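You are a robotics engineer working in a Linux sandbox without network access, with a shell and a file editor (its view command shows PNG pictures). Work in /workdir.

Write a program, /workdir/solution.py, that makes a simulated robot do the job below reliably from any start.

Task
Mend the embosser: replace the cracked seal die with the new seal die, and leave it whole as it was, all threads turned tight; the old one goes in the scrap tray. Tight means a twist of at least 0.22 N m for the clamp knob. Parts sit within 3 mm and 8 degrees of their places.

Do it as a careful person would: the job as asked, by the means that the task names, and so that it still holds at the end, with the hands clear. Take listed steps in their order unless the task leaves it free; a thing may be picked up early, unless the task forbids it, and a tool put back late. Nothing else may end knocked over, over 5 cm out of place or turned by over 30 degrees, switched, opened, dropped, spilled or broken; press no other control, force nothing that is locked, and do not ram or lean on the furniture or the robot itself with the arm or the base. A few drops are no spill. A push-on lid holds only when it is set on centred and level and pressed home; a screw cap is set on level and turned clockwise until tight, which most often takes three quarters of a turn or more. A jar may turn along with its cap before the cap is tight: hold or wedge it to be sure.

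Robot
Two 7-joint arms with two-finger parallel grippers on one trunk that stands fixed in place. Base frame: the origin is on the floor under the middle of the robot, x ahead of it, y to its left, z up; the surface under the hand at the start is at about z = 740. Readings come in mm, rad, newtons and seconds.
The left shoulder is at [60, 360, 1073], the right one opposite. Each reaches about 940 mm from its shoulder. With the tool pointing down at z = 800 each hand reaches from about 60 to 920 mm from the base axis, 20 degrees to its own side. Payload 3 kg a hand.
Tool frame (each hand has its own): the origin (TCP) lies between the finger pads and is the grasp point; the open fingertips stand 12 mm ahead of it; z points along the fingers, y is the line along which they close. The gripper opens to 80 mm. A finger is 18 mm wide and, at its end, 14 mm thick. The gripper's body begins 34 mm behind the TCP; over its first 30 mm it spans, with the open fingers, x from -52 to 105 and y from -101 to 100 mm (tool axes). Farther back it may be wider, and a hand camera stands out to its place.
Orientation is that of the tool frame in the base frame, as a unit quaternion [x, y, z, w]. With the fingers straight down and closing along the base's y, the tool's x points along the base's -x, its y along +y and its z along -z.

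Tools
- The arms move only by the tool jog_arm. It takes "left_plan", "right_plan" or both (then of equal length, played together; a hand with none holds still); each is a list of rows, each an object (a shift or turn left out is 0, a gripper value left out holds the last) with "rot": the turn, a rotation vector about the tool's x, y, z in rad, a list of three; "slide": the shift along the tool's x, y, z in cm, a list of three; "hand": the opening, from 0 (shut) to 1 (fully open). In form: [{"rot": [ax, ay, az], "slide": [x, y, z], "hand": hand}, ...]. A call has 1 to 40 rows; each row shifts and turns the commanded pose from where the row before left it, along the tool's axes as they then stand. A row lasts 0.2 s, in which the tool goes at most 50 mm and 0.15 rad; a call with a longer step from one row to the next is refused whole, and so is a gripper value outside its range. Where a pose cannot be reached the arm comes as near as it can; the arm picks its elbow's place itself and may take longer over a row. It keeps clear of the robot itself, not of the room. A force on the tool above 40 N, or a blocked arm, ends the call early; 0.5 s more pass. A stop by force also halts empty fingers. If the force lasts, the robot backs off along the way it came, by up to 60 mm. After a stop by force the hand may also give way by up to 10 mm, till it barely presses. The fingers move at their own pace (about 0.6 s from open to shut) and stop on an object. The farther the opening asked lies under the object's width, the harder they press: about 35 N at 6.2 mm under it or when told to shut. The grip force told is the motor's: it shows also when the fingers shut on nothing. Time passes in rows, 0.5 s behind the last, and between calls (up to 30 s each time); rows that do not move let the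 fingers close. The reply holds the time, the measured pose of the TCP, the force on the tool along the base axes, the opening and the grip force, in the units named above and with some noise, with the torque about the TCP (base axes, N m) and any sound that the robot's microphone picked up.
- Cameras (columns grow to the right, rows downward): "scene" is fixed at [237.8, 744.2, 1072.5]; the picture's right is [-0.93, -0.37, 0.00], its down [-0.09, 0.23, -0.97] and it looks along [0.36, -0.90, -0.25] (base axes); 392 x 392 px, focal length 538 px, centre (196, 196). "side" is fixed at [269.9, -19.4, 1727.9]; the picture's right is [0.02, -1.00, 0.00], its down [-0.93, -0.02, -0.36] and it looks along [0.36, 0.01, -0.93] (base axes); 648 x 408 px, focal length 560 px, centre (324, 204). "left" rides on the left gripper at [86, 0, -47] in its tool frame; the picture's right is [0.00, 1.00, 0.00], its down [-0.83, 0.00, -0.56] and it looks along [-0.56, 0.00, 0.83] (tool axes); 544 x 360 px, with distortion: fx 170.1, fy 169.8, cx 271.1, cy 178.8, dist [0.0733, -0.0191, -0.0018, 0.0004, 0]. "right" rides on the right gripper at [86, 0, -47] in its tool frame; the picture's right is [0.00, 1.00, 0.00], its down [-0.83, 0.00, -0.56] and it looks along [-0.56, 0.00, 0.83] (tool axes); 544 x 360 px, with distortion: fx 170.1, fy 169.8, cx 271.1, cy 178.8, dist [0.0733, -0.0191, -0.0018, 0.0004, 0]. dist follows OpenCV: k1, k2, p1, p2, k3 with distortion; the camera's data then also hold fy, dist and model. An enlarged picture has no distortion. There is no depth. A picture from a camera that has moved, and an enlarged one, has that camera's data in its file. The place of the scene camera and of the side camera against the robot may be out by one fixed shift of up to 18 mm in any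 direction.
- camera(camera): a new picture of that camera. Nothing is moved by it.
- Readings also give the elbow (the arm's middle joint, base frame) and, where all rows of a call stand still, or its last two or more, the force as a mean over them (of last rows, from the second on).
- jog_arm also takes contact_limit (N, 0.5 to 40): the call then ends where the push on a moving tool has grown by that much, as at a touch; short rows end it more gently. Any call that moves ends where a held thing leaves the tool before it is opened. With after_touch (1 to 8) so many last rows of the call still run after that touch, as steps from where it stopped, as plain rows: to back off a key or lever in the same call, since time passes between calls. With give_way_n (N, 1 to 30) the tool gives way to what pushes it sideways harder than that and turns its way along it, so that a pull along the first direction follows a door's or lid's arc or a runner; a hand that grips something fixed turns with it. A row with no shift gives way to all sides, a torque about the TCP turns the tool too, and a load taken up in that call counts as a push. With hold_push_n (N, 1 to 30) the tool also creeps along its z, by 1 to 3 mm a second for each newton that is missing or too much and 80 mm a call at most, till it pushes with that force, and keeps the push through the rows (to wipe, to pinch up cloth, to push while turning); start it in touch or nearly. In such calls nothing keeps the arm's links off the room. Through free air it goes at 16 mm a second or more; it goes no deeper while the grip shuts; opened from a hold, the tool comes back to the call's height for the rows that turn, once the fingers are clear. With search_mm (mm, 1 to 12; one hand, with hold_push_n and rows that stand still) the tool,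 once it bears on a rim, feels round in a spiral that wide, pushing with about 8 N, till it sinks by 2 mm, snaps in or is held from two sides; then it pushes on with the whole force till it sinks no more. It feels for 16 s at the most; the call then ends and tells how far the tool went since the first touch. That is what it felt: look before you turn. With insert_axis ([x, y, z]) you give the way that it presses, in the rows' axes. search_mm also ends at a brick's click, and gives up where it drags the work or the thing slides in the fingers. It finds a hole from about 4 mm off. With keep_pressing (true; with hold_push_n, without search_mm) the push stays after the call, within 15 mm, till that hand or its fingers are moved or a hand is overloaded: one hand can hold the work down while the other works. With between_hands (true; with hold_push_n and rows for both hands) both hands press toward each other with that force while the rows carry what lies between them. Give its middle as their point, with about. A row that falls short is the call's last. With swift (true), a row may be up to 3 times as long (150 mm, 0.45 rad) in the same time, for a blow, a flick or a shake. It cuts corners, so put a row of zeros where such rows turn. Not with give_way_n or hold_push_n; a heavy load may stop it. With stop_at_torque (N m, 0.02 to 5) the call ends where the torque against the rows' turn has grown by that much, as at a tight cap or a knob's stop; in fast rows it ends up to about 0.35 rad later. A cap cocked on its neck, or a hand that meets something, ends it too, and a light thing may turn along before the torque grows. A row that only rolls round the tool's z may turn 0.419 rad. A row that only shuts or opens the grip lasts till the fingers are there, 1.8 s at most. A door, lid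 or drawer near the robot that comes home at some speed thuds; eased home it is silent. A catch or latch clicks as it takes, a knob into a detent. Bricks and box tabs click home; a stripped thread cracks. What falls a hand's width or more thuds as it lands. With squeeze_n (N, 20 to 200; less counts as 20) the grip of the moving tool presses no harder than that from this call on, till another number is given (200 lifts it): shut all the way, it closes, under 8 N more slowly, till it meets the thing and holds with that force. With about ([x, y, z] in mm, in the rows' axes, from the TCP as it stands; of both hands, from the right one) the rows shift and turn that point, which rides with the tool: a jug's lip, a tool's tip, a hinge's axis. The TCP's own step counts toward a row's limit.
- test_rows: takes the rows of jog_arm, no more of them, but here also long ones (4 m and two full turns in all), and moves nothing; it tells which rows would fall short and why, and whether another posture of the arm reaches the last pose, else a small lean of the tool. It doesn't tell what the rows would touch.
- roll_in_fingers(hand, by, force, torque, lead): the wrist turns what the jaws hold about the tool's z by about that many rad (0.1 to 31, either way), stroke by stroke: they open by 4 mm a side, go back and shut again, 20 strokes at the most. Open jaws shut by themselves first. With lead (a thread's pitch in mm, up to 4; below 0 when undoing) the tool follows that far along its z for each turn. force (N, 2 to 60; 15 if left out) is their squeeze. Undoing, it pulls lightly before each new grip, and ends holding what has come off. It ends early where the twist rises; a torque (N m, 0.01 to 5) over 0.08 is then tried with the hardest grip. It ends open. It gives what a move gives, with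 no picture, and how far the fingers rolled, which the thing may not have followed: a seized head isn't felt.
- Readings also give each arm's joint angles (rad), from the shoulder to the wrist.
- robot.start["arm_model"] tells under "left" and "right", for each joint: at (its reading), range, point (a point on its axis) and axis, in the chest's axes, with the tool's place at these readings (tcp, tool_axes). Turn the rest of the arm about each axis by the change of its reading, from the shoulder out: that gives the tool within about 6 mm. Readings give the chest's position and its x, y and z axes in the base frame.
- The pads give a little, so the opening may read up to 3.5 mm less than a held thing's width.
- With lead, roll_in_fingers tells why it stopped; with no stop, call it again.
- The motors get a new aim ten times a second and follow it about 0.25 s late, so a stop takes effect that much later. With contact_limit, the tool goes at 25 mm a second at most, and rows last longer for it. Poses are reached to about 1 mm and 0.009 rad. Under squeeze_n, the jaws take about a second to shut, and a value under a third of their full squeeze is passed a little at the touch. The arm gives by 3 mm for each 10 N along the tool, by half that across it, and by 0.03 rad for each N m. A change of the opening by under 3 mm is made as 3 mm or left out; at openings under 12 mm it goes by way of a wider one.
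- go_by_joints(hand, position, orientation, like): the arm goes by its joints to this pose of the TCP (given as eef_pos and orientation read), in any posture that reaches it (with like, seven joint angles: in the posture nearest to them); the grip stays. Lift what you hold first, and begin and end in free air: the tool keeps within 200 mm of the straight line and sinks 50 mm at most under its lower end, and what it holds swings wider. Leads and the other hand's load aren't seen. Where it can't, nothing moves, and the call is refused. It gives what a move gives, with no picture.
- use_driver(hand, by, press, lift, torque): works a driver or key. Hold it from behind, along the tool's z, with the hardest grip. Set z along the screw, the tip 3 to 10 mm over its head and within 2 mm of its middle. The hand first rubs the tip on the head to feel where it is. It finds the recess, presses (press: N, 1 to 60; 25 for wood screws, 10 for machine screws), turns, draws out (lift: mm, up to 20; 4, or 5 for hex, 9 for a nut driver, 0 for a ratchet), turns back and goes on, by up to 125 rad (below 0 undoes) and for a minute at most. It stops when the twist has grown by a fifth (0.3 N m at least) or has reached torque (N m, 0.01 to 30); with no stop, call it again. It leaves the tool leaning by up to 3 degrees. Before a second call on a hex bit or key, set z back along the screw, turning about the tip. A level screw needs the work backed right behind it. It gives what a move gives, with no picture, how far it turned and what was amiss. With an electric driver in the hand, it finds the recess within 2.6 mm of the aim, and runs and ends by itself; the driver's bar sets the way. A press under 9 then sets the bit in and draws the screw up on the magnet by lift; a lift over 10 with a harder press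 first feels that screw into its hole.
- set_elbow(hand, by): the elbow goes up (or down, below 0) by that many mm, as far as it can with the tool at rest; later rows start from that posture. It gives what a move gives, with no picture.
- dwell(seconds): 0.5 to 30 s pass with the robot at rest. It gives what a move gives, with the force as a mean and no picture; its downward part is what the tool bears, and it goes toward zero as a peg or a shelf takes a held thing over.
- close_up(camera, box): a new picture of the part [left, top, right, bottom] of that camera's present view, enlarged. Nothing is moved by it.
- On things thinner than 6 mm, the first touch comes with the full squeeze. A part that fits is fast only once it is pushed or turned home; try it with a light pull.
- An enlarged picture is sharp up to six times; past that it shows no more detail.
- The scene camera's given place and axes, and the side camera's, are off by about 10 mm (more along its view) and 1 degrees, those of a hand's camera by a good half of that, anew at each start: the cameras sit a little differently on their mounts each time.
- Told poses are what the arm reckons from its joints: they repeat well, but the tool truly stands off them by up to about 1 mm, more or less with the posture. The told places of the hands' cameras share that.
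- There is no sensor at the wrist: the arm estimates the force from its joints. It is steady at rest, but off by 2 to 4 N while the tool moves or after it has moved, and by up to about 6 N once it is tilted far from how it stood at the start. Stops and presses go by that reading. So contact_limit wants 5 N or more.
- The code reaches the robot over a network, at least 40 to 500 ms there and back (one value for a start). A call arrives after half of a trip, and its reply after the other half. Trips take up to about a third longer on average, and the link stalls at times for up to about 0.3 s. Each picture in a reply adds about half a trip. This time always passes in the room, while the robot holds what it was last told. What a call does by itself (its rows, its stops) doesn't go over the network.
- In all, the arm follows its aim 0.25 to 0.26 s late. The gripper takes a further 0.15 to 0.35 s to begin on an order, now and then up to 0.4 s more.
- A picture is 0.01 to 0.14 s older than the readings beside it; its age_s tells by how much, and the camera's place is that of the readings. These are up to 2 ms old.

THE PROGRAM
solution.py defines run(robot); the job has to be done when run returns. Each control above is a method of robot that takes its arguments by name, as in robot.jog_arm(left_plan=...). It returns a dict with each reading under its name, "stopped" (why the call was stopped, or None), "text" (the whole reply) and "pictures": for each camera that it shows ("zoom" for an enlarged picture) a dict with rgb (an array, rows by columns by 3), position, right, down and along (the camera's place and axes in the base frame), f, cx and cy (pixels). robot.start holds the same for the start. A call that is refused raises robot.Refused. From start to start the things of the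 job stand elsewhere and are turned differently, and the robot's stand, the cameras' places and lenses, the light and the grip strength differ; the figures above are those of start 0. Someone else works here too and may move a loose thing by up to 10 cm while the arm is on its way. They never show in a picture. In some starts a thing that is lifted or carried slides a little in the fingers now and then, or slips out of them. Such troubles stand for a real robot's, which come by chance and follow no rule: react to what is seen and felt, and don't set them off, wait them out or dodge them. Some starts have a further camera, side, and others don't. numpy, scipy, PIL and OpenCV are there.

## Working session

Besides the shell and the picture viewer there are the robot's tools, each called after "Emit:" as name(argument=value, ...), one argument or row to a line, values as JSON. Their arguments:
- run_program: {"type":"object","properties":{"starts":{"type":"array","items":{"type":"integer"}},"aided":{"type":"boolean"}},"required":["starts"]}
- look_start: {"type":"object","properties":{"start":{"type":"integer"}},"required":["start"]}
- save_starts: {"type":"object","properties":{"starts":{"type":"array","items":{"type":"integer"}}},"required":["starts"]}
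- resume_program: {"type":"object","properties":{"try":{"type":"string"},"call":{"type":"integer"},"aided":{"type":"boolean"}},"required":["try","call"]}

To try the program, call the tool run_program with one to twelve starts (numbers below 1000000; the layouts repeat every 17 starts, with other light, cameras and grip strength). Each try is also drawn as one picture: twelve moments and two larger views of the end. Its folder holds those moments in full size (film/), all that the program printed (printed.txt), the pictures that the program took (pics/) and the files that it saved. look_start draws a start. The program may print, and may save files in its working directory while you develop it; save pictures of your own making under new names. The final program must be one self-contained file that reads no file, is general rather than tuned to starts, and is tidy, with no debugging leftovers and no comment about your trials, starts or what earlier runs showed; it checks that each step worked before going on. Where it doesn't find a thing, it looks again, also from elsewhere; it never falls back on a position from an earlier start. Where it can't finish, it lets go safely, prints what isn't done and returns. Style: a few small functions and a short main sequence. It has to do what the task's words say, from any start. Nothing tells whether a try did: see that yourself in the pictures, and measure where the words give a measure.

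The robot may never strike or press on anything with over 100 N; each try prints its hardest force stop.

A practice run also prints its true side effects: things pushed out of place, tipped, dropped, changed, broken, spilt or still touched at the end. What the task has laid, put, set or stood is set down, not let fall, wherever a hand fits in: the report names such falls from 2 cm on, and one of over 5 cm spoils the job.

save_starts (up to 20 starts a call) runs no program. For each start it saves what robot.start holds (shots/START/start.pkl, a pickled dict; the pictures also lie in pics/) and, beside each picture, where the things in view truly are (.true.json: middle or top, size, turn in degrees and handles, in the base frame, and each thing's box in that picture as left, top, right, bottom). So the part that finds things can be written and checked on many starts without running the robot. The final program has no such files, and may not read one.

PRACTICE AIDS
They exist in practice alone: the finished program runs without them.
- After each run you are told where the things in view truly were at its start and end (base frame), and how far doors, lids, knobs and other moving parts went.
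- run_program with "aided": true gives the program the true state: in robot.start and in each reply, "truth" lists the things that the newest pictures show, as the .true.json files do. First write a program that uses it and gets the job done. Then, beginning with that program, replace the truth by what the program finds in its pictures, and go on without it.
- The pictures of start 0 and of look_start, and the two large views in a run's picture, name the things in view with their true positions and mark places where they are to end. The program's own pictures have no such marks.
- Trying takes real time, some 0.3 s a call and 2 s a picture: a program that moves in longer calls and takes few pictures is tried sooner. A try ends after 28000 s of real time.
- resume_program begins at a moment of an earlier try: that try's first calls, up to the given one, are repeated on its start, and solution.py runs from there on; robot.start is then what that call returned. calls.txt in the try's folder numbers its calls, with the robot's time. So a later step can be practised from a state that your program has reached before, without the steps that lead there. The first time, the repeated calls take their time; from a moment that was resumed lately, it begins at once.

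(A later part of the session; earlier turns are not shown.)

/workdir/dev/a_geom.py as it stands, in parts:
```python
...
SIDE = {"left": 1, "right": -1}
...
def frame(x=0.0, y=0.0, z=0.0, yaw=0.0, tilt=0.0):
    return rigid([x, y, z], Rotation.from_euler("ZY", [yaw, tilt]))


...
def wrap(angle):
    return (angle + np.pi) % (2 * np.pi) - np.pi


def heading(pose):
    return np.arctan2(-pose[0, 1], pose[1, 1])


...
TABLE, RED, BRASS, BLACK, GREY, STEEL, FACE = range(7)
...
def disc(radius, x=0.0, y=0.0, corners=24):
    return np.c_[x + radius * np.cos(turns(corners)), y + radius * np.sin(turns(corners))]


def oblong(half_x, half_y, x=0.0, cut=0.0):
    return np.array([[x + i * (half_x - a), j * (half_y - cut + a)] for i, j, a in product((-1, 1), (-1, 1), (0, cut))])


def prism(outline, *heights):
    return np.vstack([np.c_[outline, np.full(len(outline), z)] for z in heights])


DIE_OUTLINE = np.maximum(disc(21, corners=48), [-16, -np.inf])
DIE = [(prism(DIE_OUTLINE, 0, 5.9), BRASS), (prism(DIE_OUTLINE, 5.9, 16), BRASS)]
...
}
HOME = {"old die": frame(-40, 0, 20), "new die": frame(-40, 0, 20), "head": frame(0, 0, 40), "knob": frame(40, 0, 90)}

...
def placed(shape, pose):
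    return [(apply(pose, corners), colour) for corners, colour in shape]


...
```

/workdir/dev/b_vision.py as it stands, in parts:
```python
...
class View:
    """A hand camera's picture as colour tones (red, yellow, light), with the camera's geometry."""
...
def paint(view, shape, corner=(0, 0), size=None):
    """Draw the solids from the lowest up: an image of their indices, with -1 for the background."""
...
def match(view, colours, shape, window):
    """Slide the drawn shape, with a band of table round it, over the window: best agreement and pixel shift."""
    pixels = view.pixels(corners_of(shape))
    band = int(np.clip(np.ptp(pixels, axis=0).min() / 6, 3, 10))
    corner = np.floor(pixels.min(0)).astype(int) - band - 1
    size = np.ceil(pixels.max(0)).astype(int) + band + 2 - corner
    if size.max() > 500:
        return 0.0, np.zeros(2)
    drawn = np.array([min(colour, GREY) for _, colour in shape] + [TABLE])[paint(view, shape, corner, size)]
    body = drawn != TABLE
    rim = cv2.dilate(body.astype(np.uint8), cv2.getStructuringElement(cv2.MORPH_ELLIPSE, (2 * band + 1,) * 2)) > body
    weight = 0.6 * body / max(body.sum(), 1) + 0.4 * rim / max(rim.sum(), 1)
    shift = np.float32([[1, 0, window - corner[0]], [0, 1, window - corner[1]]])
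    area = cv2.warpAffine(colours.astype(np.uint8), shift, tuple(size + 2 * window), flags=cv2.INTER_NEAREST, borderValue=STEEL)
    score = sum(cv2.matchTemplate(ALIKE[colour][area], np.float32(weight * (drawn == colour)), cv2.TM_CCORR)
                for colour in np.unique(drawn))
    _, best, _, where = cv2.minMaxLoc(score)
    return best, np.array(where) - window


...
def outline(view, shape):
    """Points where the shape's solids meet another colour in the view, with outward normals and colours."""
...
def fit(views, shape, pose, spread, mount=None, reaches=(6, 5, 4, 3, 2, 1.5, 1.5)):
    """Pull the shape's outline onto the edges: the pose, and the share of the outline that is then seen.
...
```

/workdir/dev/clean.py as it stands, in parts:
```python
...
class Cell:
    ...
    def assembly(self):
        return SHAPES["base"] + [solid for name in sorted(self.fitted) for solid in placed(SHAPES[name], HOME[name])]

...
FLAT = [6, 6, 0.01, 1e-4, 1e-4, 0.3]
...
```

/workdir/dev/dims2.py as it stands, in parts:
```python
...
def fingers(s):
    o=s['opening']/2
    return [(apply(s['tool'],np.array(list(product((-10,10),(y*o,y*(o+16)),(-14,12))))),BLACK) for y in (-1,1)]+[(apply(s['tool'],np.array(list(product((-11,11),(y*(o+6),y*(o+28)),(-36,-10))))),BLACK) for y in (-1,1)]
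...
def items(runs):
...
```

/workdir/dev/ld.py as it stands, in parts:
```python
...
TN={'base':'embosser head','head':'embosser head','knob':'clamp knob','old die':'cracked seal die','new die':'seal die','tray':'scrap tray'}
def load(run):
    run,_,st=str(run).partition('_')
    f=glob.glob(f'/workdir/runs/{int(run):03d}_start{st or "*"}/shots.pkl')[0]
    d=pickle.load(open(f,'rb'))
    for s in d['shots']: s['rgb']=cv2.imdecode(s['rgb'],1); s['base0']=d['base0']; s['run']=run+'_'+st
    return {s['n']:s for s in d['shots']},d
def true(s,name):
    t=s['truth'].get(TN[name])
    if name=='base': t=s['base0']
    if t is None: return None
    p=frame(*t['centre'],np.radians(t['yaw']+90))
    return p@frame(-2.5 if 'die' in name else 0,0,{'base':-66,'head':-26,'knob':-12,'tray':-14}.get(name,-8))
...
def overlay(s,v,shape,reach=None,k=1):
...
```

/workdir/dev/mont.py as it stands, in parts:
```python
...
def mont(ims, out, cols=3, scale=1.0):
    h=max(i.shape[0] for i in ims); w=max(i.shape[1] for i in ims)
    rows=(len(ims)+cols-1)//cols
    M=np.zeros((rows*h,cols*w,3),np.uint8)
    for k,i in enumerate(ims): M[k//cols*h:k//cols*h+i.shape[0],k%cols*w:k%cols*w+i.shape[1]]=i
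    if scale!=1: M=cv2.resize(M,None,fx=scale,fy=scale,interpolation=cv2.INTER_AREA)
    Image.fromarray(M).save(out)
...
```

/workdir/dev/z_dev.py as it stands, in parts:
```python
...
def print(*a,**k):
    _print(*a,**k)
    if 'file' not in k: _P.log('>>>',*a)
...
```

```bash
cd /workdir && cat dev/z_dev.py dev/dims2.py dev/ld.py dev/build.sh dev/lg.sh
```

```text
# ================= development wrapper (not part of the final program)
import pickle as _pk, traceback as _tb, time as _tm, json as _js
_TN={'base':'embosser head','head':'embosser head','knob':'clamp knob','old die':'cracked seal die','new die':'seal die','tray':'scrap tray'}
class _Proxy:
    def __init__(s,r):
        s._r=r; s.start=r.start; s.Refused=r.Refused; s.n=0; s.truth={}; s.shots=[]; s.last=dict(r.start); s.note(r.start); s.f=open('log.txt','w'); s.base0=None
    def note(s,r):
        for t in r.get('truth',[]) or []:
            if 'centre' in t: s.truth[t['name']]=dict(t,n=s.n)
    def log(s,*a): print(*a,file=s.f,flush=True)
    def __getattr__(s,name):
        def f(**kw):
            s.n+=1; r=getattr(s._r,name)(**kw); s.note(r); s.last.update(r)
            h=kw.get('hand') or kw.get('camera') or ('left' if 'left_plan' in kw else 'right')
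            if name in('camera','close_up'):
                p=dict(list(r['pictures'].values())[0]); p['rgb']=cv2.imencode('.png',p['rgb'],[cv2.IMWRITE_PNG_COMPRESSION,3])[1]
                st=[x.name for x in _tb.extract_stack()]
                p.update(n=s.n,hand=h,truth=dict(s.truth),tool=_C.tool(),opening=_C.opening(),mount=_C.mounts[h].copy(),stack=st[-7:-1],held=_C.held and tuple(_C.held),fitted=set(_C.fitted),loose=dict(_C.loose),base=_C.base); s.shots.append(p)
                s.log(s.n,name,h,'<',st[-4],st[-5])
            else:
                o={k:v for k,v in kw.items() if not k.endswith('_plan') and k!='hand'}
                pl=kw.get(h+'_plan'); ex=[l[:140] for l in r['text'].split('\n') if not l.startswith(('left_','right_','chest','time_s','stops so')) and 'joints allow' not in l and l!=r['stopped'] and not l.startswith('stopped')]
                R=Rotation.from_quat(r[h+'_orientation']).as_matrix()
                s.log(s.n,name[:4],'t%.0f'%r['time_s'],h[0],len(pl) if pl else '',o or '',r[h+'_eef_pos'],'yaw %.0f'%np.degrees(np.arctan2(-R[0,1],R[1,1])),'F',r[h+'_contact_force'],'Mz',r[h+'_moment'][2],'op',r[h+'_opening'],r[h+'_grip_force'],'q',*['%.1f'%r[h+'_joint angles'][i] for i in (0,1,2,6)],(r['stopped'] or '').split(';')[0][-75:],ex or '')
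            return r
        return f
def _true(name):
    t=_P.truth.get(_TN[name])
    if name=='base': t=_P.base0
    if t is None: return None
    a=np.radians(t['yaw']+90); p=frame(*t['centre'],a)
    return p@frame(-2.5 if 'die' in name else 0,0,{'base':-66,'head':-26,'knob':-12,'tray':-14}.get(name,-8))
def _err(name,pose):
    t=_true(name)
    e=Rotation.from_matrix(pose[:3,:3]).as_euler('ZYX',degrees=True)
    s='%s at %s ypr %s'%(name,np.round(pose[:3,3],1),np.round(e,1))
    if t is None: return s
    per={'knob':8,'tray':2}.get(name,1)
    return s+' ERR %s %.1f tilt %s'%(np.round(pose[:3,3]-t[:3,3],1),np.degrees(wrap(per*(heading(pose)-heading(t)))/per),_P.truth[_TN[name]].get('tilt'))
def _wrap(fn,after):
    f=globals()[fn]
    def g(*a,**k):
        t=_tm.process_time(); r=f(*a,**k); after(r,_tm.process_time()-t,*a,**k); return r
    globals()[fn]=g
_seen=[]
_wrap('fit',lambda r,t,*a,**k:_seen.append(round(float(r[1]),2)))
_wrap('recognise',lambda r,t,*a,**k:_seen.append(round(float(r[0]),2)))
def _pop():
    s=list(_seen); _seen.clear(); return s
_wrap('spot',lambda r,t,c,v,n,*a,**k:_P.log('   spot',n,r,_pop(),_err(n,c.pose(n)) if r else '','%.1fs'%t))
_wrap('measure',lambda r,t,c,n,*a,**k:_P.log('   measure',bool(r),_pop(),_err(n,c.pose(n)),'%.1fs'%t))
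_wrap('calibrate',lambda r,t,c:_P.log('   calibrate',c.hand,_pop(),_err('base',c.base),np.round(c.mounts[c.hand][:3],1),np.round(np.degrees(c.mounts[c.hand][3:]),2),'%.1fs'%t))
_wrap('route',lambda r,t,c,n,w,h:_P.log('   route',n,w,'->',r[0],r[1],'grasp yaw %.0f tilt %.0f'%(np.degrees(heading(r[2])),np.degrees(np.arccos(min(1,-r[2][2,2])))),'goal',np.round(r[3][:3,3]),'%.0f'%np.degrees(heading(r[3])),'%.1fs'%t))
_wrap('inspect_load',lambda r,t,c,*a:_P.log('   load',_pop(),'EXPECT',_err(c.held.name,c.tool()@c.held.inside),'\n        FIT',_err(c.held.name,r[0]) if r else ''))
_Cell=Cell
def Cell(robot):
    global _C
    _C=_Cell(robot); return _C
_run=run; _print=print
def print(*a,**k):
    _print(*a,**k)
    if 'file' not in k: _P.log('>>>',*a)
def run(robot):
    global _P
    _P=_Proxy(robot); _P.base0=_P.truth.get('embosser head')
    try: _run(_P)
    except Exception: _P.log(_tb.format_exc()); _print(_tb.format_exc()[-600:])
    finally: _pk.dump(dict(shots=_P.shots,bare=_C.bare,base0=_P.base0),open('shots.pkl','wb'))
from ld import *
import clean as C, json, os
D0=dict(bx0=-80,bx1=74,by=42,bz=19.7,bc=1.7,ew=11.6,ey=64,ez=4,boy=54,bor=5,boz=7,rr=28.5,rz=26,pw=8.5,pz=87,sr=4,sz=104,
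 ur=20,uz=8,bw=14,b0=22,b1=48,sw=17.6,sc=1,s1=50,hw=9.3,hr=18,h0=18,h1=50,dr=18,dz=72,dh=9.5,kb=12,kh=8,kr=18.3,kz=24,kc=0.8,
 er=21,ef=16,ez1=16,tb=49,tt=50.5,tz=28,tc=5,cr=23)
if os.path.exists('/tmp/D.json') and len(sys.argv)>1: D0.update(json.load(open('/tmp/D.json')))
K=list(D0)
def shapes(d):
    g=type('d',(),d); hx=(g.bx1-g.bx0)/2; cx=(g.bx1+g.bx0)/2
    do=np.maximum(disc(g.er,corners=48),[-g.ef,-np.inf])
    die=[(prism(do,0,5.9),BRASS),(prism(do,5.9,g.ez1-0.1),BRASS),(prism(do,g.ez1),FACE)]
    return {'base':[(np.r_[prism(oblong(hx,g.by,cx,g.bc),g.bc,g.bz-g.bc),prism(oblong(hx-g.bc,g.by-g.bc,cx,g.bc),0,g.bz)],RED),
      (prism(oblong(g.ew,g.ey),0,g.ez),RED),(prism(disc(g.bor,0,g.boy),g.boz),STEEL),(prism(disc(g.bor,0,-g.boy),g.boz),STEEL),
      (prism(disc(g.rr,-40),g.rz),STEEL),(prism(disc(g.cr,40),20,40),RED),(prism(oblong(g.pw,g.pw,40),40,g.pz),STEEL),(prism(disc(g.sr,40),87,g.sz),STEEL)],
     'head':[(prism(disc(g.ur,-40),0,g.uz),BRASS),(prism(oblong(24,g.bw),g.b0,g.b1),RED),(np.r_[prism(oblong(g.sw,g.sw,40,g.sc),g.sc,g.s1-g.sc),prism(oblong(g.sw-g.sc,g.sw-g.sc,40,g.sc),0,g.s1)],RED),
       (prism(oblong(g.hw,g.hw,40),g.s1+0.01),BLACK),(prism(disc(g.hr,-40),g.h0,g.h1),RED),
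       (np.vstack([prism(disc(g.dr*np.cos(a),-40),g.dz+g.dh*np.sin(a)) for a in np.linspace(-1.4,1.4,11)]),BLACK)],
     'knob':[(prism(disc(g.kb,corners=8),0,g.kh),BLACK),(np.r_[prism(disc(g.kr,corners=8),g.kh+g.kc,g.kz-g.kc),prism(disc(g.kr-g.kc,corners=8),g.kh,g.kz)],BLACK)],
     'old die':die,'new die':die,
     'tray':[(np.r_[prism(oblong(g.tb,g.tb+15,cut=g.tc),0),prism(oblong(g.tt,g.tt+15,cut=g.tc),g.tz)],GREY)]}
def fingers(s):
    o=s['opening']/2
    return [(apply(s['tool'],np.array(list(product((-10,10),(y*o,y*(o+16)),(-14,12))))),BLACK) for y in (-1,1)]+[(apply(s['tool'],np.array(list(product((-11,11),(y*(o+6),y*(o+28)),(-36,-10))))),BLACK) for y in (-1,1)]
def shape_of(SH,it):
    if it['name']=='base': return SH['base']+[x for n in sorted(it['s']['fitted']) for x in placed(SH[n],HOME[n])]
    return SH[it['name']]
def items(runs):
  out=[]; M={}
  for run in runs:
    S,_=load(run)
    for s in S.values():
        if 'dist' in s: continue
        key=(run,s['hand']); 
        if np.any(s['mount']): M[key]=s['mount'].copy()
        it=dict(s=s,key=key,sig=np.array([.5,.5,.4,.003,.003,.004])); scr=fingers(s)
        if 'calibrate' in s['stack']: it.update(name='base',pose=true(s,'base'))
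        elif 'inspect_load' in s['stack']:
            n=s['held'][0]; t=true(s,n); e=s['tool']@s['held'][1]
            e=e@frame(yaw=wrap((heading(t)-heading(e))*(8 if n=='knob' else 1))/(8 if n=='knob' else 1)); e[:3,3]=t[:3,3]
            it.update(name=n,pose=e,sig=np.array([.6,.6,.5,.012,.012,.007]))
        else:
            if s['held']: scr+=placed(SHAPES[s['held'][0]],s['tool']@s['held'][1])
            v=View(s,s['mount']); c=[(norm(v.pixels(p[:3,3]+[0,0,RIMS[n][:,2].max()/2])-v.size/2),n) for n,p in s['loose'].items() if v.depth(p[:3,3])>30]
            n=min(c)[1]; t=true(s,n)
            if apart(t,s['loose'][n])[0]>10: continue
            it.update(name=n,pose=t,sig=np.array([.6,.6,.4,.003,.003,.007]))
        it['scr']=scr; it['x']=np.zeros(6); out.append(it)
  for it in out: it['v']=View(it['s'],M[it['key']],it['scr'])
  return out,M
if __name__=='__main__':
  runs=['19_0','19_4','19_1','17_3']+['20_%d'%i for i in (1,5,6,7,8,9,10)]
  IT,M=items(runs); MK=list(M); print(len(IT),len(MK))
  d=np.array([D0[k] for k in K],float); d0=d.copy()
  for itn,reach in enumerate((2.5,2,1.5,1.2,1.2,1.2)):
    SH=shapes(dict(zip(K,d))); SD=[shapes(dict(zip(K,d+0.01*e))) for e in np.eye(len(K))]
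    N=len(K)+6*len(MK); H=np.zeros((N,N)); G=np.zeros(N); back=[]; stat={}
    for it in IT:
        v=it['v']; now=it['pose']@screw(it['x']); sh=shape_of(SH,it); cor=corners_of(sh)
        pts,nm,px,seen=edges(v,placed(sh,now),reach); tot=len(pts); pts,nm,px=apply(inv(now),pts[seen]),nm[seen],px[seen]
        if len(pts)<10: continue
        # barycentric on hull edges
        A=[];B=[];o=0
        for c,_ in sh:
            h=cv2.convexHull(np.float32(v.pixels(apply(now,c))),returnPoints=False)[:,0]+o; A+=list(h); B+=list(np.roll(h,-1)); o+=len(c)
        A=np.array(A);B=np.array(B); e=cor[B]-cor[A]; t=np.clip(((pts[:,None]-cor[A])*e).sum(2)/np.maximum((e*e).sum(1),1e-9),0,1)
        j=norm(cor[A]+t[...,None]*e-pts[:,None],axis=2).argmin(1); t=t[np.arange(len(j)),j][:,None]; a,b=A[j],B[j]
        sc=v.depth(now[:3,3]).clip(60)/v.f
        def res(cor,now): return ((v.pixels(apply(now,cor[a]*(1-t)+cor[b]*t))-px)*nm).sum(1)*sc
        r=res(cor,now); Jd=np.array([(res(corners_of(shape_of(S2,it)),now)-r)/0.01 for S2 in SD]).T
        Jm=[];Jx=[]
        for k in range(6):
            h=1e-3 if k<3 else 1e-5; v.mount[k]+=h; Jm.append((res(cor,now)-r)/h); v.mount[k]-=h
            Jx.append((res(cor,it['pose']@screw(it['x']+h*np.eye(6)[k]))-r)/h)
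        Jm=np.array(Jm).T;Jx=np.array(Jx).T; w=1/(1+(r*4/reach)**2)/0.5**2/8
        idx=np.r_[np.arange(len(K)),len(K)+6*MK.index(it['key'])+np.arange(6)]; J=np.c_[Jd,Jm]
        Hxx=Jx.T*w@Jx+np.diag(it['sig']**-2.); gx=Jx.T*w@r+it['x']/it['sig']**2; Hxg=Jx.T*w@J; Hi=inv(Hxx)
        H[np.ix_(idx,idx)]+=J.T*w@J-Hxg.T@Hi@Hxg; G[idx]+=J.T*w@r-Hxg.T@Hi@gx; back.append((it,idx,Hi,Hxg,gx))
        stat.setdefault(it['name']+('*' if 'inspect_load' in it['s']['stack'] else ''),[]).append((np.sum(abs(r)<.8)/tot,np.median(abs(r)),*it['x'][:3],*np.degrees(it['x'][3:])))
    pw=np.r_[np.full(len(K),1/1.5**2),np.tile([1/25,1/25,1/64,1e4,1e4,1e4],len(MK))]; cur=np.r_[d-d0,np.concatenate([M[k] for k in MK])]
    st=-np.linalg.solve(H+np.diag(pw),G+pw*cur); d+=st[:len(K)]
    for i,k in enumerate(MK): M[k]+=st[len(K)+6*i:][:6]
    for it,idx,Hi,Hxg,gx in back: it['x']-=Hi@(gx+Hxg@st[idx])
    print(reach,{k:np.round(np.mean(v,0)[:2],2).tolist() for k,v in stat.items()})
  for k,v in stat.items(): print(k,np.round(np.mean(v,0)[2:],2),np.round(np.std(v,0)[2:],2))
  sd=np.sqrt(np.diag(inv(H+np.diag(pw))))
  print(', '.join('%s=%.2f(%.2f)'%(k,x,e) for k,x,e in zip(K,d,sd))); json.dump(dict(zip(K,d)),open('/tmp/D.json','w'))
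  for k in MK: print(k,np.round(M[k][:3],1),np.round(np.degrees(M[k][3:]),2))
  pickle.dump(M,open('/tmp/M.pkl','wb'))
import pickle,sys,time,glob
sys.path.insert(0,'/workdir/dev')
from clean import *
from mont import mont
TN={'base':'embosser head','head':'embosser head','knob':'clamp knob','old die':'cracked seal die','new die':'seal die','tray':'scrap tray'}
def load(run):
    run,_,st=str(run).partition('_')
    f=glob.glob(f'/workdir/runs/{int(run):03d}_start{st or "*"}/shots.pkl')[0]
    d=pickle.load(open(f,'rb'))
    for s in d['shots']: s['rgb']=cv2.imdecode(s['rgb'],1); s['base0']=d['base0']; s['run']=run+'_'+st
    return {s['n']:s for s in d['shots']},d
def true(s,name):
    t=s['truth'].get(TN[name])
    if name=='base': t=s['base0']
    if t is None: return None
    p=frame(*t['centre'],np.radians(t['yaw']+90))
    return p@frame(-2.5 if 'die' in name else 0,0,{'base':-66,'head':-26,'knob':-12,'tray':-14}.get(name,-8))
def undist(s):
    rgb=s['rgb']; f=s['f']
    if 'dist' in s:
        lens = np.array([[f, 0, s["cx"]], [0, s["fy"], s["cy"]], [0, 0, 1]]); plain = np.array([[f, 0, s["cx"]], [0, f, s["cy"]], [0, 0, 1]])
        rgb=cv2.remap(rgb,*cv2.initUndistortRectifyMap(lens,np.array(s["dist"],float),None,plain,rgb.shape[1::-1],cv2.CV_32FC1),cv2.INTER_LINEAR)
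    return rgb.copy()
def overlay(s,v,shape,reach=None,k=1):
    im=cv2.resize(undist(s),None,fx=k,fy=k,interpolation=cv2.INTER_CUBIC)
    pts,nm,_=outline(v,shape)
    for p in v.pixels(pts): cv2.circle(im,tuple(np.int32(np.round(((p+.5)*k-.5)*16))),16,(0,255,255),-1,shift=4)
    if reach:
        _,_,px,seen=edges(v,shape,reach)
        for p in px[seen]: cv2.circle(im,tuple(np.int32(np.round(((p+.5)*k-.5)*16))),16,(255,0,255),-1,shift=4)
    cv2.putText(im,f"{s['run']}:{s['n']}",(3,14),0,0.5,(255,255,0),1)
    return im
def assembly(fitted): return SHAPES["base"] + [solid for name in sorted(fitted) for solid in placed(SHAPES[name], HOME[name])]
if __name__=='__main__':
    S,_=load(sys.argv[1]); ims=[]
    for n in sys.argv[2:]:
        i=S[int(n)]['rgb'].copy(); cv2.putText(i,n,(3,14),0,0.5,(255,255,0),1); ims.append(i)
    mont(ims,'/tmp/m.png',3)
cd /workdir; cat dev/a_geom.py dev/b_vision.py dev/c_move.py dev/d_task.py > dev/clean.py
if [ "$1" = clean ]; then cp dev/clean.py solution.py; else cat dev/clean.py dev/z_dev.py > solution.py; fi
python3 -m py_compile solution.py; date
# usage: lg.sh run start from to  (call numbers)
f=$(ls -d /workdir/runs/$(printf %03d $1)_start$2)/log.txt
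awk -v a=${3:-0} -v b=${4:-9999} '/^[0-9]+ /{n=$1} n>=a&&n<=b' $f | grep -v '^  File\|^    [a-z~]\|^     *[~^]' | sed -e "s/'contact_limit'/cl/; s/ jog_//; s/ (right hand)//; s/ (left hand)//; s/n row .*: the force on the tool changed by as much as was asked/TOUCH/; s/hand out of reach, approached as far as the arm can/OOR/; s/, / /g; s/  */ /g" | cut -c1-${5:-220}
```

```bash
cd /workdir && bash dev/build.sh clean && sed -i "s/runs=\['19_0','19_4','19_1','17_3'\]/runs=['19_0','19_4','17_3']/" dev/dims2.py && cd dev && time python3 dims2.py
```

```text
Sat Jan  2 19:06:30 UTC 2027
299 19
2.5 {'base': [0.56, 0.71], 'knob*': [0.63, 0.61], 'head*': [0.37, 1.07], 'tray': [0.65, 0.64], 'old die*': [0.32, 1.1], 'new die': [0.67, 0.6], 'new die*': [0.64, 0.7], 'head': [0.49, 0.78], 'knob': [0.7, 0.5], 'old die': [0.54, 1.11]}
2 {'base': [0.79, 0.35], 'knob*': [0.91, 0.11], 'head*': [0.65, 0.43], 'tray': [0.92, 0.25], 'old die*': [0.73, 0.32], 'new die': [0.92, 0.23], 'new die*': [0.87, 0.23], 'head': [0.84, 0.34], 'knob': [0.97, 0.16], 'old die': [0.69, 0.48]}
1.5 {'base': [0.83, 0.31], 'knob*': [0.91, 0.08], 'head*': [0.74, 0.3], 'tray': [0.96, 0.2], 'old die*': [0.75, 0.17], 'new die': [0.94, 0.16], 'new die*': [0.89, 0.17], 'head': [0.87, 0.26], 'knob': [0.97, 0.12], 'old die': [0.96, 0.23]}
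1.2 {'base': [0.84, 0.3], 'knob*': [0.91, 0.09], 'head*': [0.76, 0.25], 'tray': [0.98, 0.06], 'old die*': [0.77, 0.13], 'new die': [0.96, 0.14], 'new die*': [0.88, 0.15], 'head': [0.88, 0.24], 'knob': [0.97, 0.1], 'old die': [0.94, 0.11]}
1.2 {'base': [0.83, 0.3], 'knob*': [0.91, 0.09], 'head*': [0.77, 0.26], 'tray': [0.98, 0.05], 'old die*': [0.77, 0.13], 'new die': [0.96, 0.13], 'new die*': [0.86, 0.15], 'head': [0.89, 0.24], 'knob': [0.97, 0.1], 'old die': [0.95, 0.11]}
1.2 {'base': [0.83, 0.29], 'knob*': [0.91, 0.09], 'head*': [0.77, 0.27], 'tray': [0.98, 0.07], 'old die*': [0.77, 0.12], 'new die': [0.96, 0.13], 'new die*': [0.86, 0.14], 'head': [0.88, 0.24], 'knob': [0.97, 0.1], 'old die': [0.94, 0.11]}
base [ 0.12 -0.   -0.04  0.    0.01  0.  ] [0.29 0.41 0.16 0.04 0.04 0.05]
knob* [ 0.02  0.07  0.03 -0.02 -0.01  0.  ] [0.23 0.24 0.2  0.09 0.09 0.01]
head* [ 0.07  0.09 -0.01 -0.06 -0.18 -0.01] [0.27 0.25 0.16 0.14 0.36 0.1 ]
tray [ 0.09 -0.08  0.01 -0.01 -0.   -0.  ] [0.36 0.32 0.1  0.01 0.01 0.04]
old die* [ 0.03  0.03  0.08 -0.   -0.06 -0.  ] [0.25 0.36 0.22 0.09 0.12 0.01]
new die [-0.06  0.23  0.04 -0.   -0.01  0.01] [0.53 0.44 0.14 0.01 0.02 0.02]
new die* [ 0.08  0.18  0.17  0.02 -0.15 -0.  ] [0.2  0.34 0.18 0.14 0.22 0.02]
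head [ 0.28  0.12 -0.08 -0.01  0.02 -0.05] [0.37 0.29 0.09 0.02 0.05 0.19]
knob [ 0.15 -0.14 -0.03  0.    0.   -0.  ] [0.33 0.35 0.1  0.01 0.01 0.01]
old die [ 0.74 -0.23 -0.14  0.    0.02  0.01] [0.16 0.12 0.11 0.   0.   0.01]
bx0=-79.33(0.07), bx1=74.17(0.09), by=41.41(0.04), bz=19.58(0.18), bc=2.45(0.13), ew=11.76(0.05), ey=63.66(0.08), ez=3.67(0.22), boy=54.01(0.07), bor=5.31(0.04), boz=6.86(0.20), rr=28.75(0.03), rz=25.33(0.14), pw=8.05(0.04), pz=85.44(0.45), sr=4.17(0.23), sz=102.81(0.63), ur=20.10(0.06), uz=10.23(1.09), bw=13.62(0.08), b0=22.20(0.68), b1=47.13(0.23), sw=17.56(0.05), sc=1.80(0.15), s1=49.22(0.15), hw=8.05(0.07), hr=17.64(0.04), h0=17.65(0.34), h1=51.05(0.15), dr=17.88(0.02), dz=71.81(0.11), dh=9.16(0.07), kb=12.40(0.13), kh=6.99(0.19), kr=18.74(0.04), kz=23.26(0.15), kc=1.24(0.17), er=20.88(0.03), ef=15.97(0.05), ez1=14.90(0.06), tb=50.02(0.09), tt=50.17(0.09), tz=26.61(0.21), tc=6.54(0.10), cr=22.62(0.22)
('19_0', 'right') [-1.1  1.2 -2.4] [-0.15  0.09  0.12]
('19_0', 'left') [-6.7  0.  -5.6] [ 0.09 -0.22  0.38]
('19_4', 'right') [-1.9  3.4 -3. ] [0.08 0.73 0.49]
('17_3', 'right') [ 4.1 -5.3  1.4] [-0.34  0.16  0.52]
('17_3', 'left') [ -0.3  -0.4 -14.1] [-0.14  0.3   0.37]
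('20_1', 'right') [-1.6 -4.7  4.4] [-0.28  0.05 -0.13]
('20_1', 'left') [ 2.  -1.8 -4.5] [ 0.23 -0.45  0.18]
('20_5', 'right') [-1.7 -2.2 -2.9] [0.02 0.33 0.03]
('20_5', 'left') [-4.4 -3.1 -5. ] [ 0.08 -0.53 -0.18]
('20_6', 'right') [ 7.6 -1.2  2.5] [ 0.16 -0.17 -0.4 ]
('20_6', 'left') [-4.1 -2.9  5.6] [-0.37 -0.77  0.61]
('20_7', 'right') [ 0.6 -0.8  7.2] [0.16 0.51 1.  ]
('20_7', 'left') [-1.5 -2.3  1.2] [-0.27  0.24  0.05]
('20_8', 'right') [-0.  -0.4  2.4] [0.11 0.26 0.15]
('20_8', 'left') [-1.1 -0.   1.6] [-0.37 -0.03  0.35]
('20_9', 'right') [-2.5 -2.8  1.6] [ 0.21 -0.46 -0.28]
('20_9', 'left') [-1.5  4.1 -7.7] [-0.5   0.2  -0.36]
('20_10', 'right') [-0.8 -7.  16.1] [0.02 0.17 0.06]
('20_10', 'left') [ 1.6 -2.4 -6. ] [-0.44  0.41 -0.05]
real	0m19.717s
user	0m34.097s
sys	0m0.991s
```

```bash
cd /workdir && python3 - <<'E'
import re
p='dev/a_geom.py'; s=open(p).read()
a=s.index('DIE_OUTLINE ='); b=s.index('HOME = {')
new='''def chamfered(outline, bottom, top, by):
    inner = outline - by * np.sign(np.round(outline - outline.mean(0), 3))
    return np.r_[prism(outline, bottom + by, top - by), prism(inner, bottom, top)]


DIE_OUTLINE = np.maximum(disc(20.9, corners=48), [-16, -np.inf])
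DIE = [(prism(DIE_OUTLINE, 0, 5.9), BRASS), (prism(DIE_OUTLINE, 5.9, 14.8), BRASS), (prism(DIE_OUTLINE, 14.9), FACE)]
DOME = np.vstack([prism(disc(17.9 * np.cos(a), -40), 71.8 + 9.2 * np.sin(a)) for a in np.linspace(-1.4, 1.4, 11)])
SHAPES = {
    "base": [(chamfered(oblong(76.8, 41.4, -2.6, 2.4), 0, 19.6, 2.4), RED),
             (prism(oblong(11.8, 63.7), 0, 3.7), RED),
             (prism(disc(5.3, 0, 54), 6.9), STEEL), (prism(disc(5.3, 0, -54), 6.9), STEEL),
             (prism(disc(28.7, -40), 25.3), STEEL),
             (prism(disc(22.6, 40), 20, 40), RED),
             (prism(oblong(8.05, 8.05, 40), 40, 64, 85.5), STEEL), (prism(disc(4.1, 40), 87, 103), STEEL)],
    "head": [(prism(disc(20.1, -40), 0, 9), BRASS),
             (prism(oblong(24, 13.6), 22.2, 47.1), RED),
             (chamfered(oblong(17.6, 17.6, 40, 1.8), 0, 49.2, 1.8), RED),
             (prism(oblong(8.05, 8.05, 40), 49.3), BLACK),
             (prism(disc(17.6, -40), 17.7, 51), RED),
             (DOME, BLACK)],
    "knob": [(prism(disc(12.4, corners=8), 0, 7), BLACK),
             (np.r_[prism(disc(18.7, corners=8), 8.2, 22), prism(disc(17.5, corners=8), 7, 23.3)], BLACK)],
    "old die": DIE,
    "new die": DIE,
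    "tray": [(prism(oblong(50.1, 65.1, cut=6.5), 0, 26.6), GREY)],
}
'''
s=s[:a]+new+s[b:]
open(p,'w').write(s)
p='dev/b_vision.py'; s=open(p).read()
s=s.replace('drawn = np.array([min(colour, GREY) for _, colour in shape] + [TABLE])','drawn = np.array([{STEEL: GREY, FACE: BRASS}.get(colour, colour) for _, colour in shape] + [TABLE])')
s=s.replace('[paint(view, shape, corner, size)]\n','\n    drawn = drawn[paint(view, shape, corner, size)]\n')
open(p,'w').write(s)
E
bash dev/build.sh clean; cd dev; cat > t_hand.py <<'E'
from dims2 import *
runs=['19_0','19_4','17_3']+['20_%d'%i for i in (1,5,6,7,8,9,10)]
ims=[]; E={}
for run in runs:
    S,_=load(run); M={}
    # recalibrate
    for hand in SIDE:
        c=[s for s in S.values() if 'calibrate' in s['stack'] and s['hand']==hand][-4:]
        if len(c)<4: continue
        m=np.zeros(6); vs=[View(s,m,fingers(s)) for s in c]; sh=assembly(c[0]['fitted'])
        st=[fit(vs,sh,c[0]['base']@frame(yaw=y),[15,15,.01,1e-4,1e-4,.3],reaches=(16,10,7)) for y in (-.1,0,.1)]
        b,seen=fit(vs,sh,max(st,key=lambda s:s[1])[0],FLAT,m,(10,7,4,2,1.5,1.5)); M[hand]=m,b
        t=true(c[0],'base'); print(run,hand,'%.2f'%seen,np.round((b-t)[:3,3],1),'%.2f'%np.degrees(heading(b)-heading(t)),np.round(m[:3],1),np.round(np.degrees(m[3:]),2))
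    for s in S.values():
        if 'inspect_load' not in s['stack']: continue
        n=s['held'][0]; t=true(s,n); e=s['tool']@s['held'][1]; v=View(s,M[s['hand']][0],fingers(s))
        p,seen=fit([v],SHAPES[n],e,[2,0.5,2,0.005,0.03,0.05],reaches=(6,4,3,2,1.5,1.5))
        per=8 if n=='knob' else 1
        tt=s['truth'][TN[n]].get('tilt')
        er=lambda p:np.r_[s['tool'][:3,:3].T@(p-t)[:3,3],np.degrees(wrap(per*(heading(p)-heading(t)))/per),np.degrees(np.arccos(min(1,p[2,2])))]
        E.setdefault(n,[]).append((*er(e),*er(p),seen))
        if '-v' in sys.argv: print('  ',run,s['n'],n,np.round(er(e),1),np.round(er(p),1),'%.2f'%seen,tt)
np.set_printoptions(suppress=True,linewidth=200)
for n,e in E.items(): print(n,len(e),'\n mean',np.round(np.mean(e,0),2),'\n std ',np.round(np.std(e,0),2),'\n max ',np.round(np.abs(e).max(0),2))
E
python3 t_hand.py
```

```text
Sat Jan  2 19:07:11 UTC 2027
19_0 left 0.79 [ 0.3 -0.4 -0. ] 0.21 [-7.1 -0.1 -5.8] [ 0.04 -0.07  0.23]
19_0 right 0.88 [-0.1 -0.2 -0. ] -0.01 [-0.8  1.  -2.6] [-0.2  -0.01  0.11]
19_4 right 0.86 [-0.2  0.2 -0. ] 0.31 [-2.2  3.1 -3. ] [0.02 0.88 0.24]
17_3 left 0.81 [ 0.3 -0.9 -0. ] 0.14 [ -0.6   0.8 -14. ] [0.01 0.31 0.19]
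17_3 right 0.85 [ 0.2 -0.3  0. ] -0.05 [ 4.4 -5.1  1.6] [-0.33  0.09  0.56]
20_1 left 0.78 [0.4 0.3 0. ] 0.26 [ 2.1 -1.4 -4.7] [ 0.28 -0.41 -0.01]
20_1 right 0.81 [-0.1  0.2  0. ] 0.04 [-1.7 -4.5  4.2] [-0.26  0.06 -0.14]
20_5 left 0.77 [0.9 1.2 0. ] 0.30 [-4.7 -3.2 -5.3] [ 0.02 -0.36 -0.39]
20_5 right 0.88 [ 0.7 -0.3  0. ] -0.06 [-1.8 -1.9 -2.9] [0.03 0.29 0.07]
20_6 left 0.82 [0.1 0.4 0. ] 0.30 [-4.4 -2.9  5.5] [-0.39 -0.67  0.35]
20_6 right 0.86 [-0.2  0.1  0. ] 0.09 [ 7.7 -1.1  2.4] [ 0.19 -0.19 -0.44]
20_7 left 0.84 [-0.   0.5  0. ] 0.01 [-1.5 -2.   1.1] [-0.22  0.26 -0.05]
20_7 right 0.82 [ 0.  -0.6  0. ] -0.25 [ 1.  -1.2  7. ] [0.06 0.35 1.12]
20_8 left 0.79 [-0.2  0.  -0. ] -0.02 [-1.   0.6  1.4] [-0.25 -0.03  0.39]
20_8 right 0.83 [-0.2  0.3  0. ] -0.21 [ 0.4 -0.2  2.3] [0.17 0.09 0.38]
20_9 left 0.82 [-0.2 -0.7 -0. ] -0.92 [-0.9  3.9 -7.7] [-0.55 -0.1   0.43]
20_9 right 0.81 [-0.2  0.3  0. ] 0.04 [-2.4 -3.2  1.5] [ 0.15 -0.43 -0.31]
20_10 left 0.84 [ 0.8 -1.   0. ] 0.12 [ 1.4 -2.1 -6.2] [-0.35  0.53  0.06]
20_10 right 0.80 [0.2 0.3 0. ] -0.29 [-0.4 -7.  16.1] [0.05 0.01 0.36]
knob 43 
 mean [ 0.02  0.   -0.66  0.03  0.29  0.1   0.07 -0.15  0.05  0.49  0.91] 
 std  [0.8  0.55 1.42 0.33 0.29 0.53 0.44 0.53 0.44 0.42 0.11] 
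 max  [2.48 1.32 3.8  0.86 1.15 1.95 0.93 2.95 0.99 2.07 1.  ]
head 38 
 mean [-0.01 -0.26 -0.25 -0.13  0.19  0.13 -0.21 -0.32 -0.35  0.56  0.78] 
 std  [0.6  0.61 0.52 0.26 0.11 0.45 0.49 0.44 0.36 0.37 0.07] 
 max  [1.28 1.41 1.51 0.81 0.46 1.02 1.15 1.16 1.13 1.49 0.99]
old die 21 
 mean [-0.13 -0.13  0.04  0.08  0.13 -0.97  0.09  1.46  0.09  2.47  0.76] 
 std  [0.62 0.59 0.36 0.89 0.11 0.78 0.59 1.41 0.56 1.75 0.1 ] 
 max  [1.6  1.41 0.8  3.4  0.38 2.58 1.78 3.8  1.05 4.36 0.99]
new die 18 
 mean [-0.56  0.28  0.07  3.93  0.11  0.12  0.16 -0.39  1.42  1.13  0.87] 
 std  [0.88 0.74 0.28 5.54 0.12 1.11 0.56 1.28 2.78 1.17 0.1 ] 
 max  [ 2.92  1.44  0.7  13.75  0.36  3.14  1.28  4.28  7.46  4.85  1.  ]
```

```bash
cd /workdir/dev && python3 t_hand.py -v | grep die; cat > t_ov.py <<'E'
from dims2 import *
ims=[]
for a in sys.argv[1:]:
    run,n=a.split(':'); S,_=load(run); s=S[int(n)]; nme=s['held'][0]; e=s['tool']@s['held'][1]
    M=pickle.load(open('/tmp/M.pkl','rb')); v=View(s,M[run,s['hand']],fingers(s))
    p,seen=fit([v],SHAPES[nme],e,[2,0.5,2,0.005,0.03,0.05],reaches=(6,4,3,2,1.5,1.5))
    ims.append(overlay(s,v,placed(SHAPES[nme],p),1.5))
mont(ims,'/tmp/m.png',3)
E
```

```text
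   19_0 73 old die [ 0.1 -0.4 -0.1  0.3  0. ] [-1.4 -0.1  2.9  0.   3.9] 0.64 0
   19_0 77 old die [ 0.9 -0.6 -0.5  0.2  0.3] [ 0.   0.1 -0.5 -0.4  0.3] 0.75 0
   19_0 94 new die [-0.5  0.1  0.2  5.2  0. ] [-0.2  0.3  0.   1.1  0.8] 1.00 0
   19_0 98 new die [-1.1 -0.9  0.2  5.5  0. ] [ 0.8 -0.4 -1.   2.7  1.2] 0.91 0
   19_4 61 old die [-0.4 -0.4  0.   0.   0. ] [-1.5 -0.2  3.3  0.4  4.1] 0.71 0
   19_4 66 old die [ 0.  -0.4 -0.3 -0.1  0.1] [-0.4  0.2 -0.2 -0.   0.4] 0.75 0
   19_4 84 new die [-0.2 -1.   0.   0.1  0. ] [ 2.5 -0.2 -4.3  0.3  4.8] 0.71 0
   19_4 88 new die [-0.2 -0.8 -0.1  1.1  0.3] [ 1.5 -0.  -1.  -0.2  1.4] 0.92 0
   17_3 74 old die [-0.8 -0.5 -0.2  0.3  0.1] [-2.4 -0.4  2.9  0.8  4.1] 0.61 0
   20_1 73 old die [-1.1 -0.3  0.3  0.1  0.1] [-2.2  0.1  2.8  0.6  4. ] 0.78 0
   20_1 77 old die [-0.3 -0.6  0.3  0.4  0.2] [-0.4  0.1 -0.5  0.7  0.5] 0.95 0
   20_1 97 new die [-0.1  0.9  0.2  4.5  0. ] [-0.5  0.3 -0.2  1.7  0.8] 0.94 0
   20_1 101 new die [-0.4  1.3  0.   4.9  0. ] [ 0.8  0.4 -1.   0.8  1.7] 0.92 0
   20_5 72 old die [-1.6  1.   0.2  0.   0. ] [-2.6  1.8  2.1  0.1  3.5] 0.75 0
   20_5 76 old die [ 0.3 -0.7 -0.3  3.4  0.3] [ 0.2 -1.1  0.1  1.   0.3] 0.75 0
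   20_5 93 new die [-2.9  1.4  0.2 -0.2  0. ] [-1.   1.3 -0.7 -0.9  0.7] 0.88 0
   20_5 97 new die [-2.   1.3  0.5  0.2  0.3] [ 0.4  1.1 -0.7 -1.5  0.4] 0.88 0
   20_6 72 old die [-0.  -0.2  0.2 -0.   0.1] [-0.6  0.2  2.1  0.8  3.7] 0.84 0
   20_6 76 old die [ 0.   0.5 -0.1 -0.1  0.4] [-0.8  0.5  2.2  0.5  3.5] 0.59 0
   20_6 95 new die [-0.3  0.4  0.3  1.4  0. ] [0.  0.6 0.  1.  0.6] 0.99 0
   20_6 98 new die [-1.1  0.4  0.6  1.3  0.2] [0.  0.3 0.  0.7 0.1] 0.95 0
   20_7 72 old die [-0.   0.5  0.1  0.   0. ] [-0.9  0.4  1.8  0.1  3.9] 0.82 0
   20_7 76 old die [-0.   0.  -0.5  0.3  0.3] [-1.1  0.1  1.7  0.2  3.6] 0.74 0
   20_7 95 new die [ 0.8  1.  -0.1 -1.3  0. ] [ 0.4  0.5 -0.3 -0.5  0.9] 0.93 0
   20_7 98 new die [-1.4  0.1 -0.  -0.7  0.4] [ 0.5 -0.3 -0.2 -1.2  0.3] 0.81 0
   20_8 71 old die [ 0.3 -0.1 -0.2  0.1  0.1] [-1.   0.2  2.2 -0.1  3.9] 0.70 0
   20_8 75 old die [-0.6 -0.5  0.3  0.   0.1] [-1.1  0.3 -0.7  0.1  0.2] 0.76 0
   20_8 94 new die [-0.6 -0.4  0.  12.7  0. ] [-3.1 -1.1  3.   5.5  3.5] 0.67 0
   20_8 97 new die [-0.   1.1 -0.3 13.2  0.2] [ 0.1  0.6 -0.7  6.7  1.2] 0.68 0
   20_9 72 old die [ 0.5  0.1 -0.2 -1.2  0. ] [-0.9 -0.1  2.8 -1.   4.4] 0.80 0
   20_9 76 old die [ 0.6 -0.5  0.6 -1.1  0.2] [-1.5 -0.7  3.8 -0.9  4.2] 0.70 0
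   20_9 95 new die [ 0.6 -0.1  0.1 13.7  0.1] [0.  0.2 0.1 4.6 0.8] 0.93 0
   20_9 99 new die [ 0.3 -0.  -0.7 13.7  0.2] [ 0.6 -0.2 -0.1  7.5  0.5] 0.73 0
   20_10 62 old die [-0.7  0.9  0.7 -0.9  0.1] [-1.   0.7  1.6 -0.8  2.9] 0.71 0
   20_10 66 old die [-0.6  0.4  0.8 -0.9  0.1] [ 0.   0.3  0.4 -0.5  0.3] 0.99 0
   20_10 98 old die [-0.2 -1.4 -0.1  0.4  0. ] [-1.2 -0.9 -0.2  0.2  0. ] 0.95 0
   20_10 102 old die [ 0.9  0.7 -0.2  0.6  0.2] [ 0.3  0.5 -0.   0.2  0.2] 0.68 0
   20_10 133 new die [-0.5  0.2  0.1 -1.9  0.1] [-0.1 -0.3 -0.2 -0.8  0.2] 0.94 0
   20_10 137 new die [-0.5  0.2 -0.  -2.5  0.2] [-0.4 -0.2  0.2 -1.9  0.5] 0.82 0
old die 21 
new die 18 
```

```bash
cd /workdir/dev && python3 t_ov.py 19_0:73 19_0:77 19_4:84 19_4:88 20_8:94 20_9:99 20_5:76 20_6:98 20_9:76
```

```text
(no output)
```

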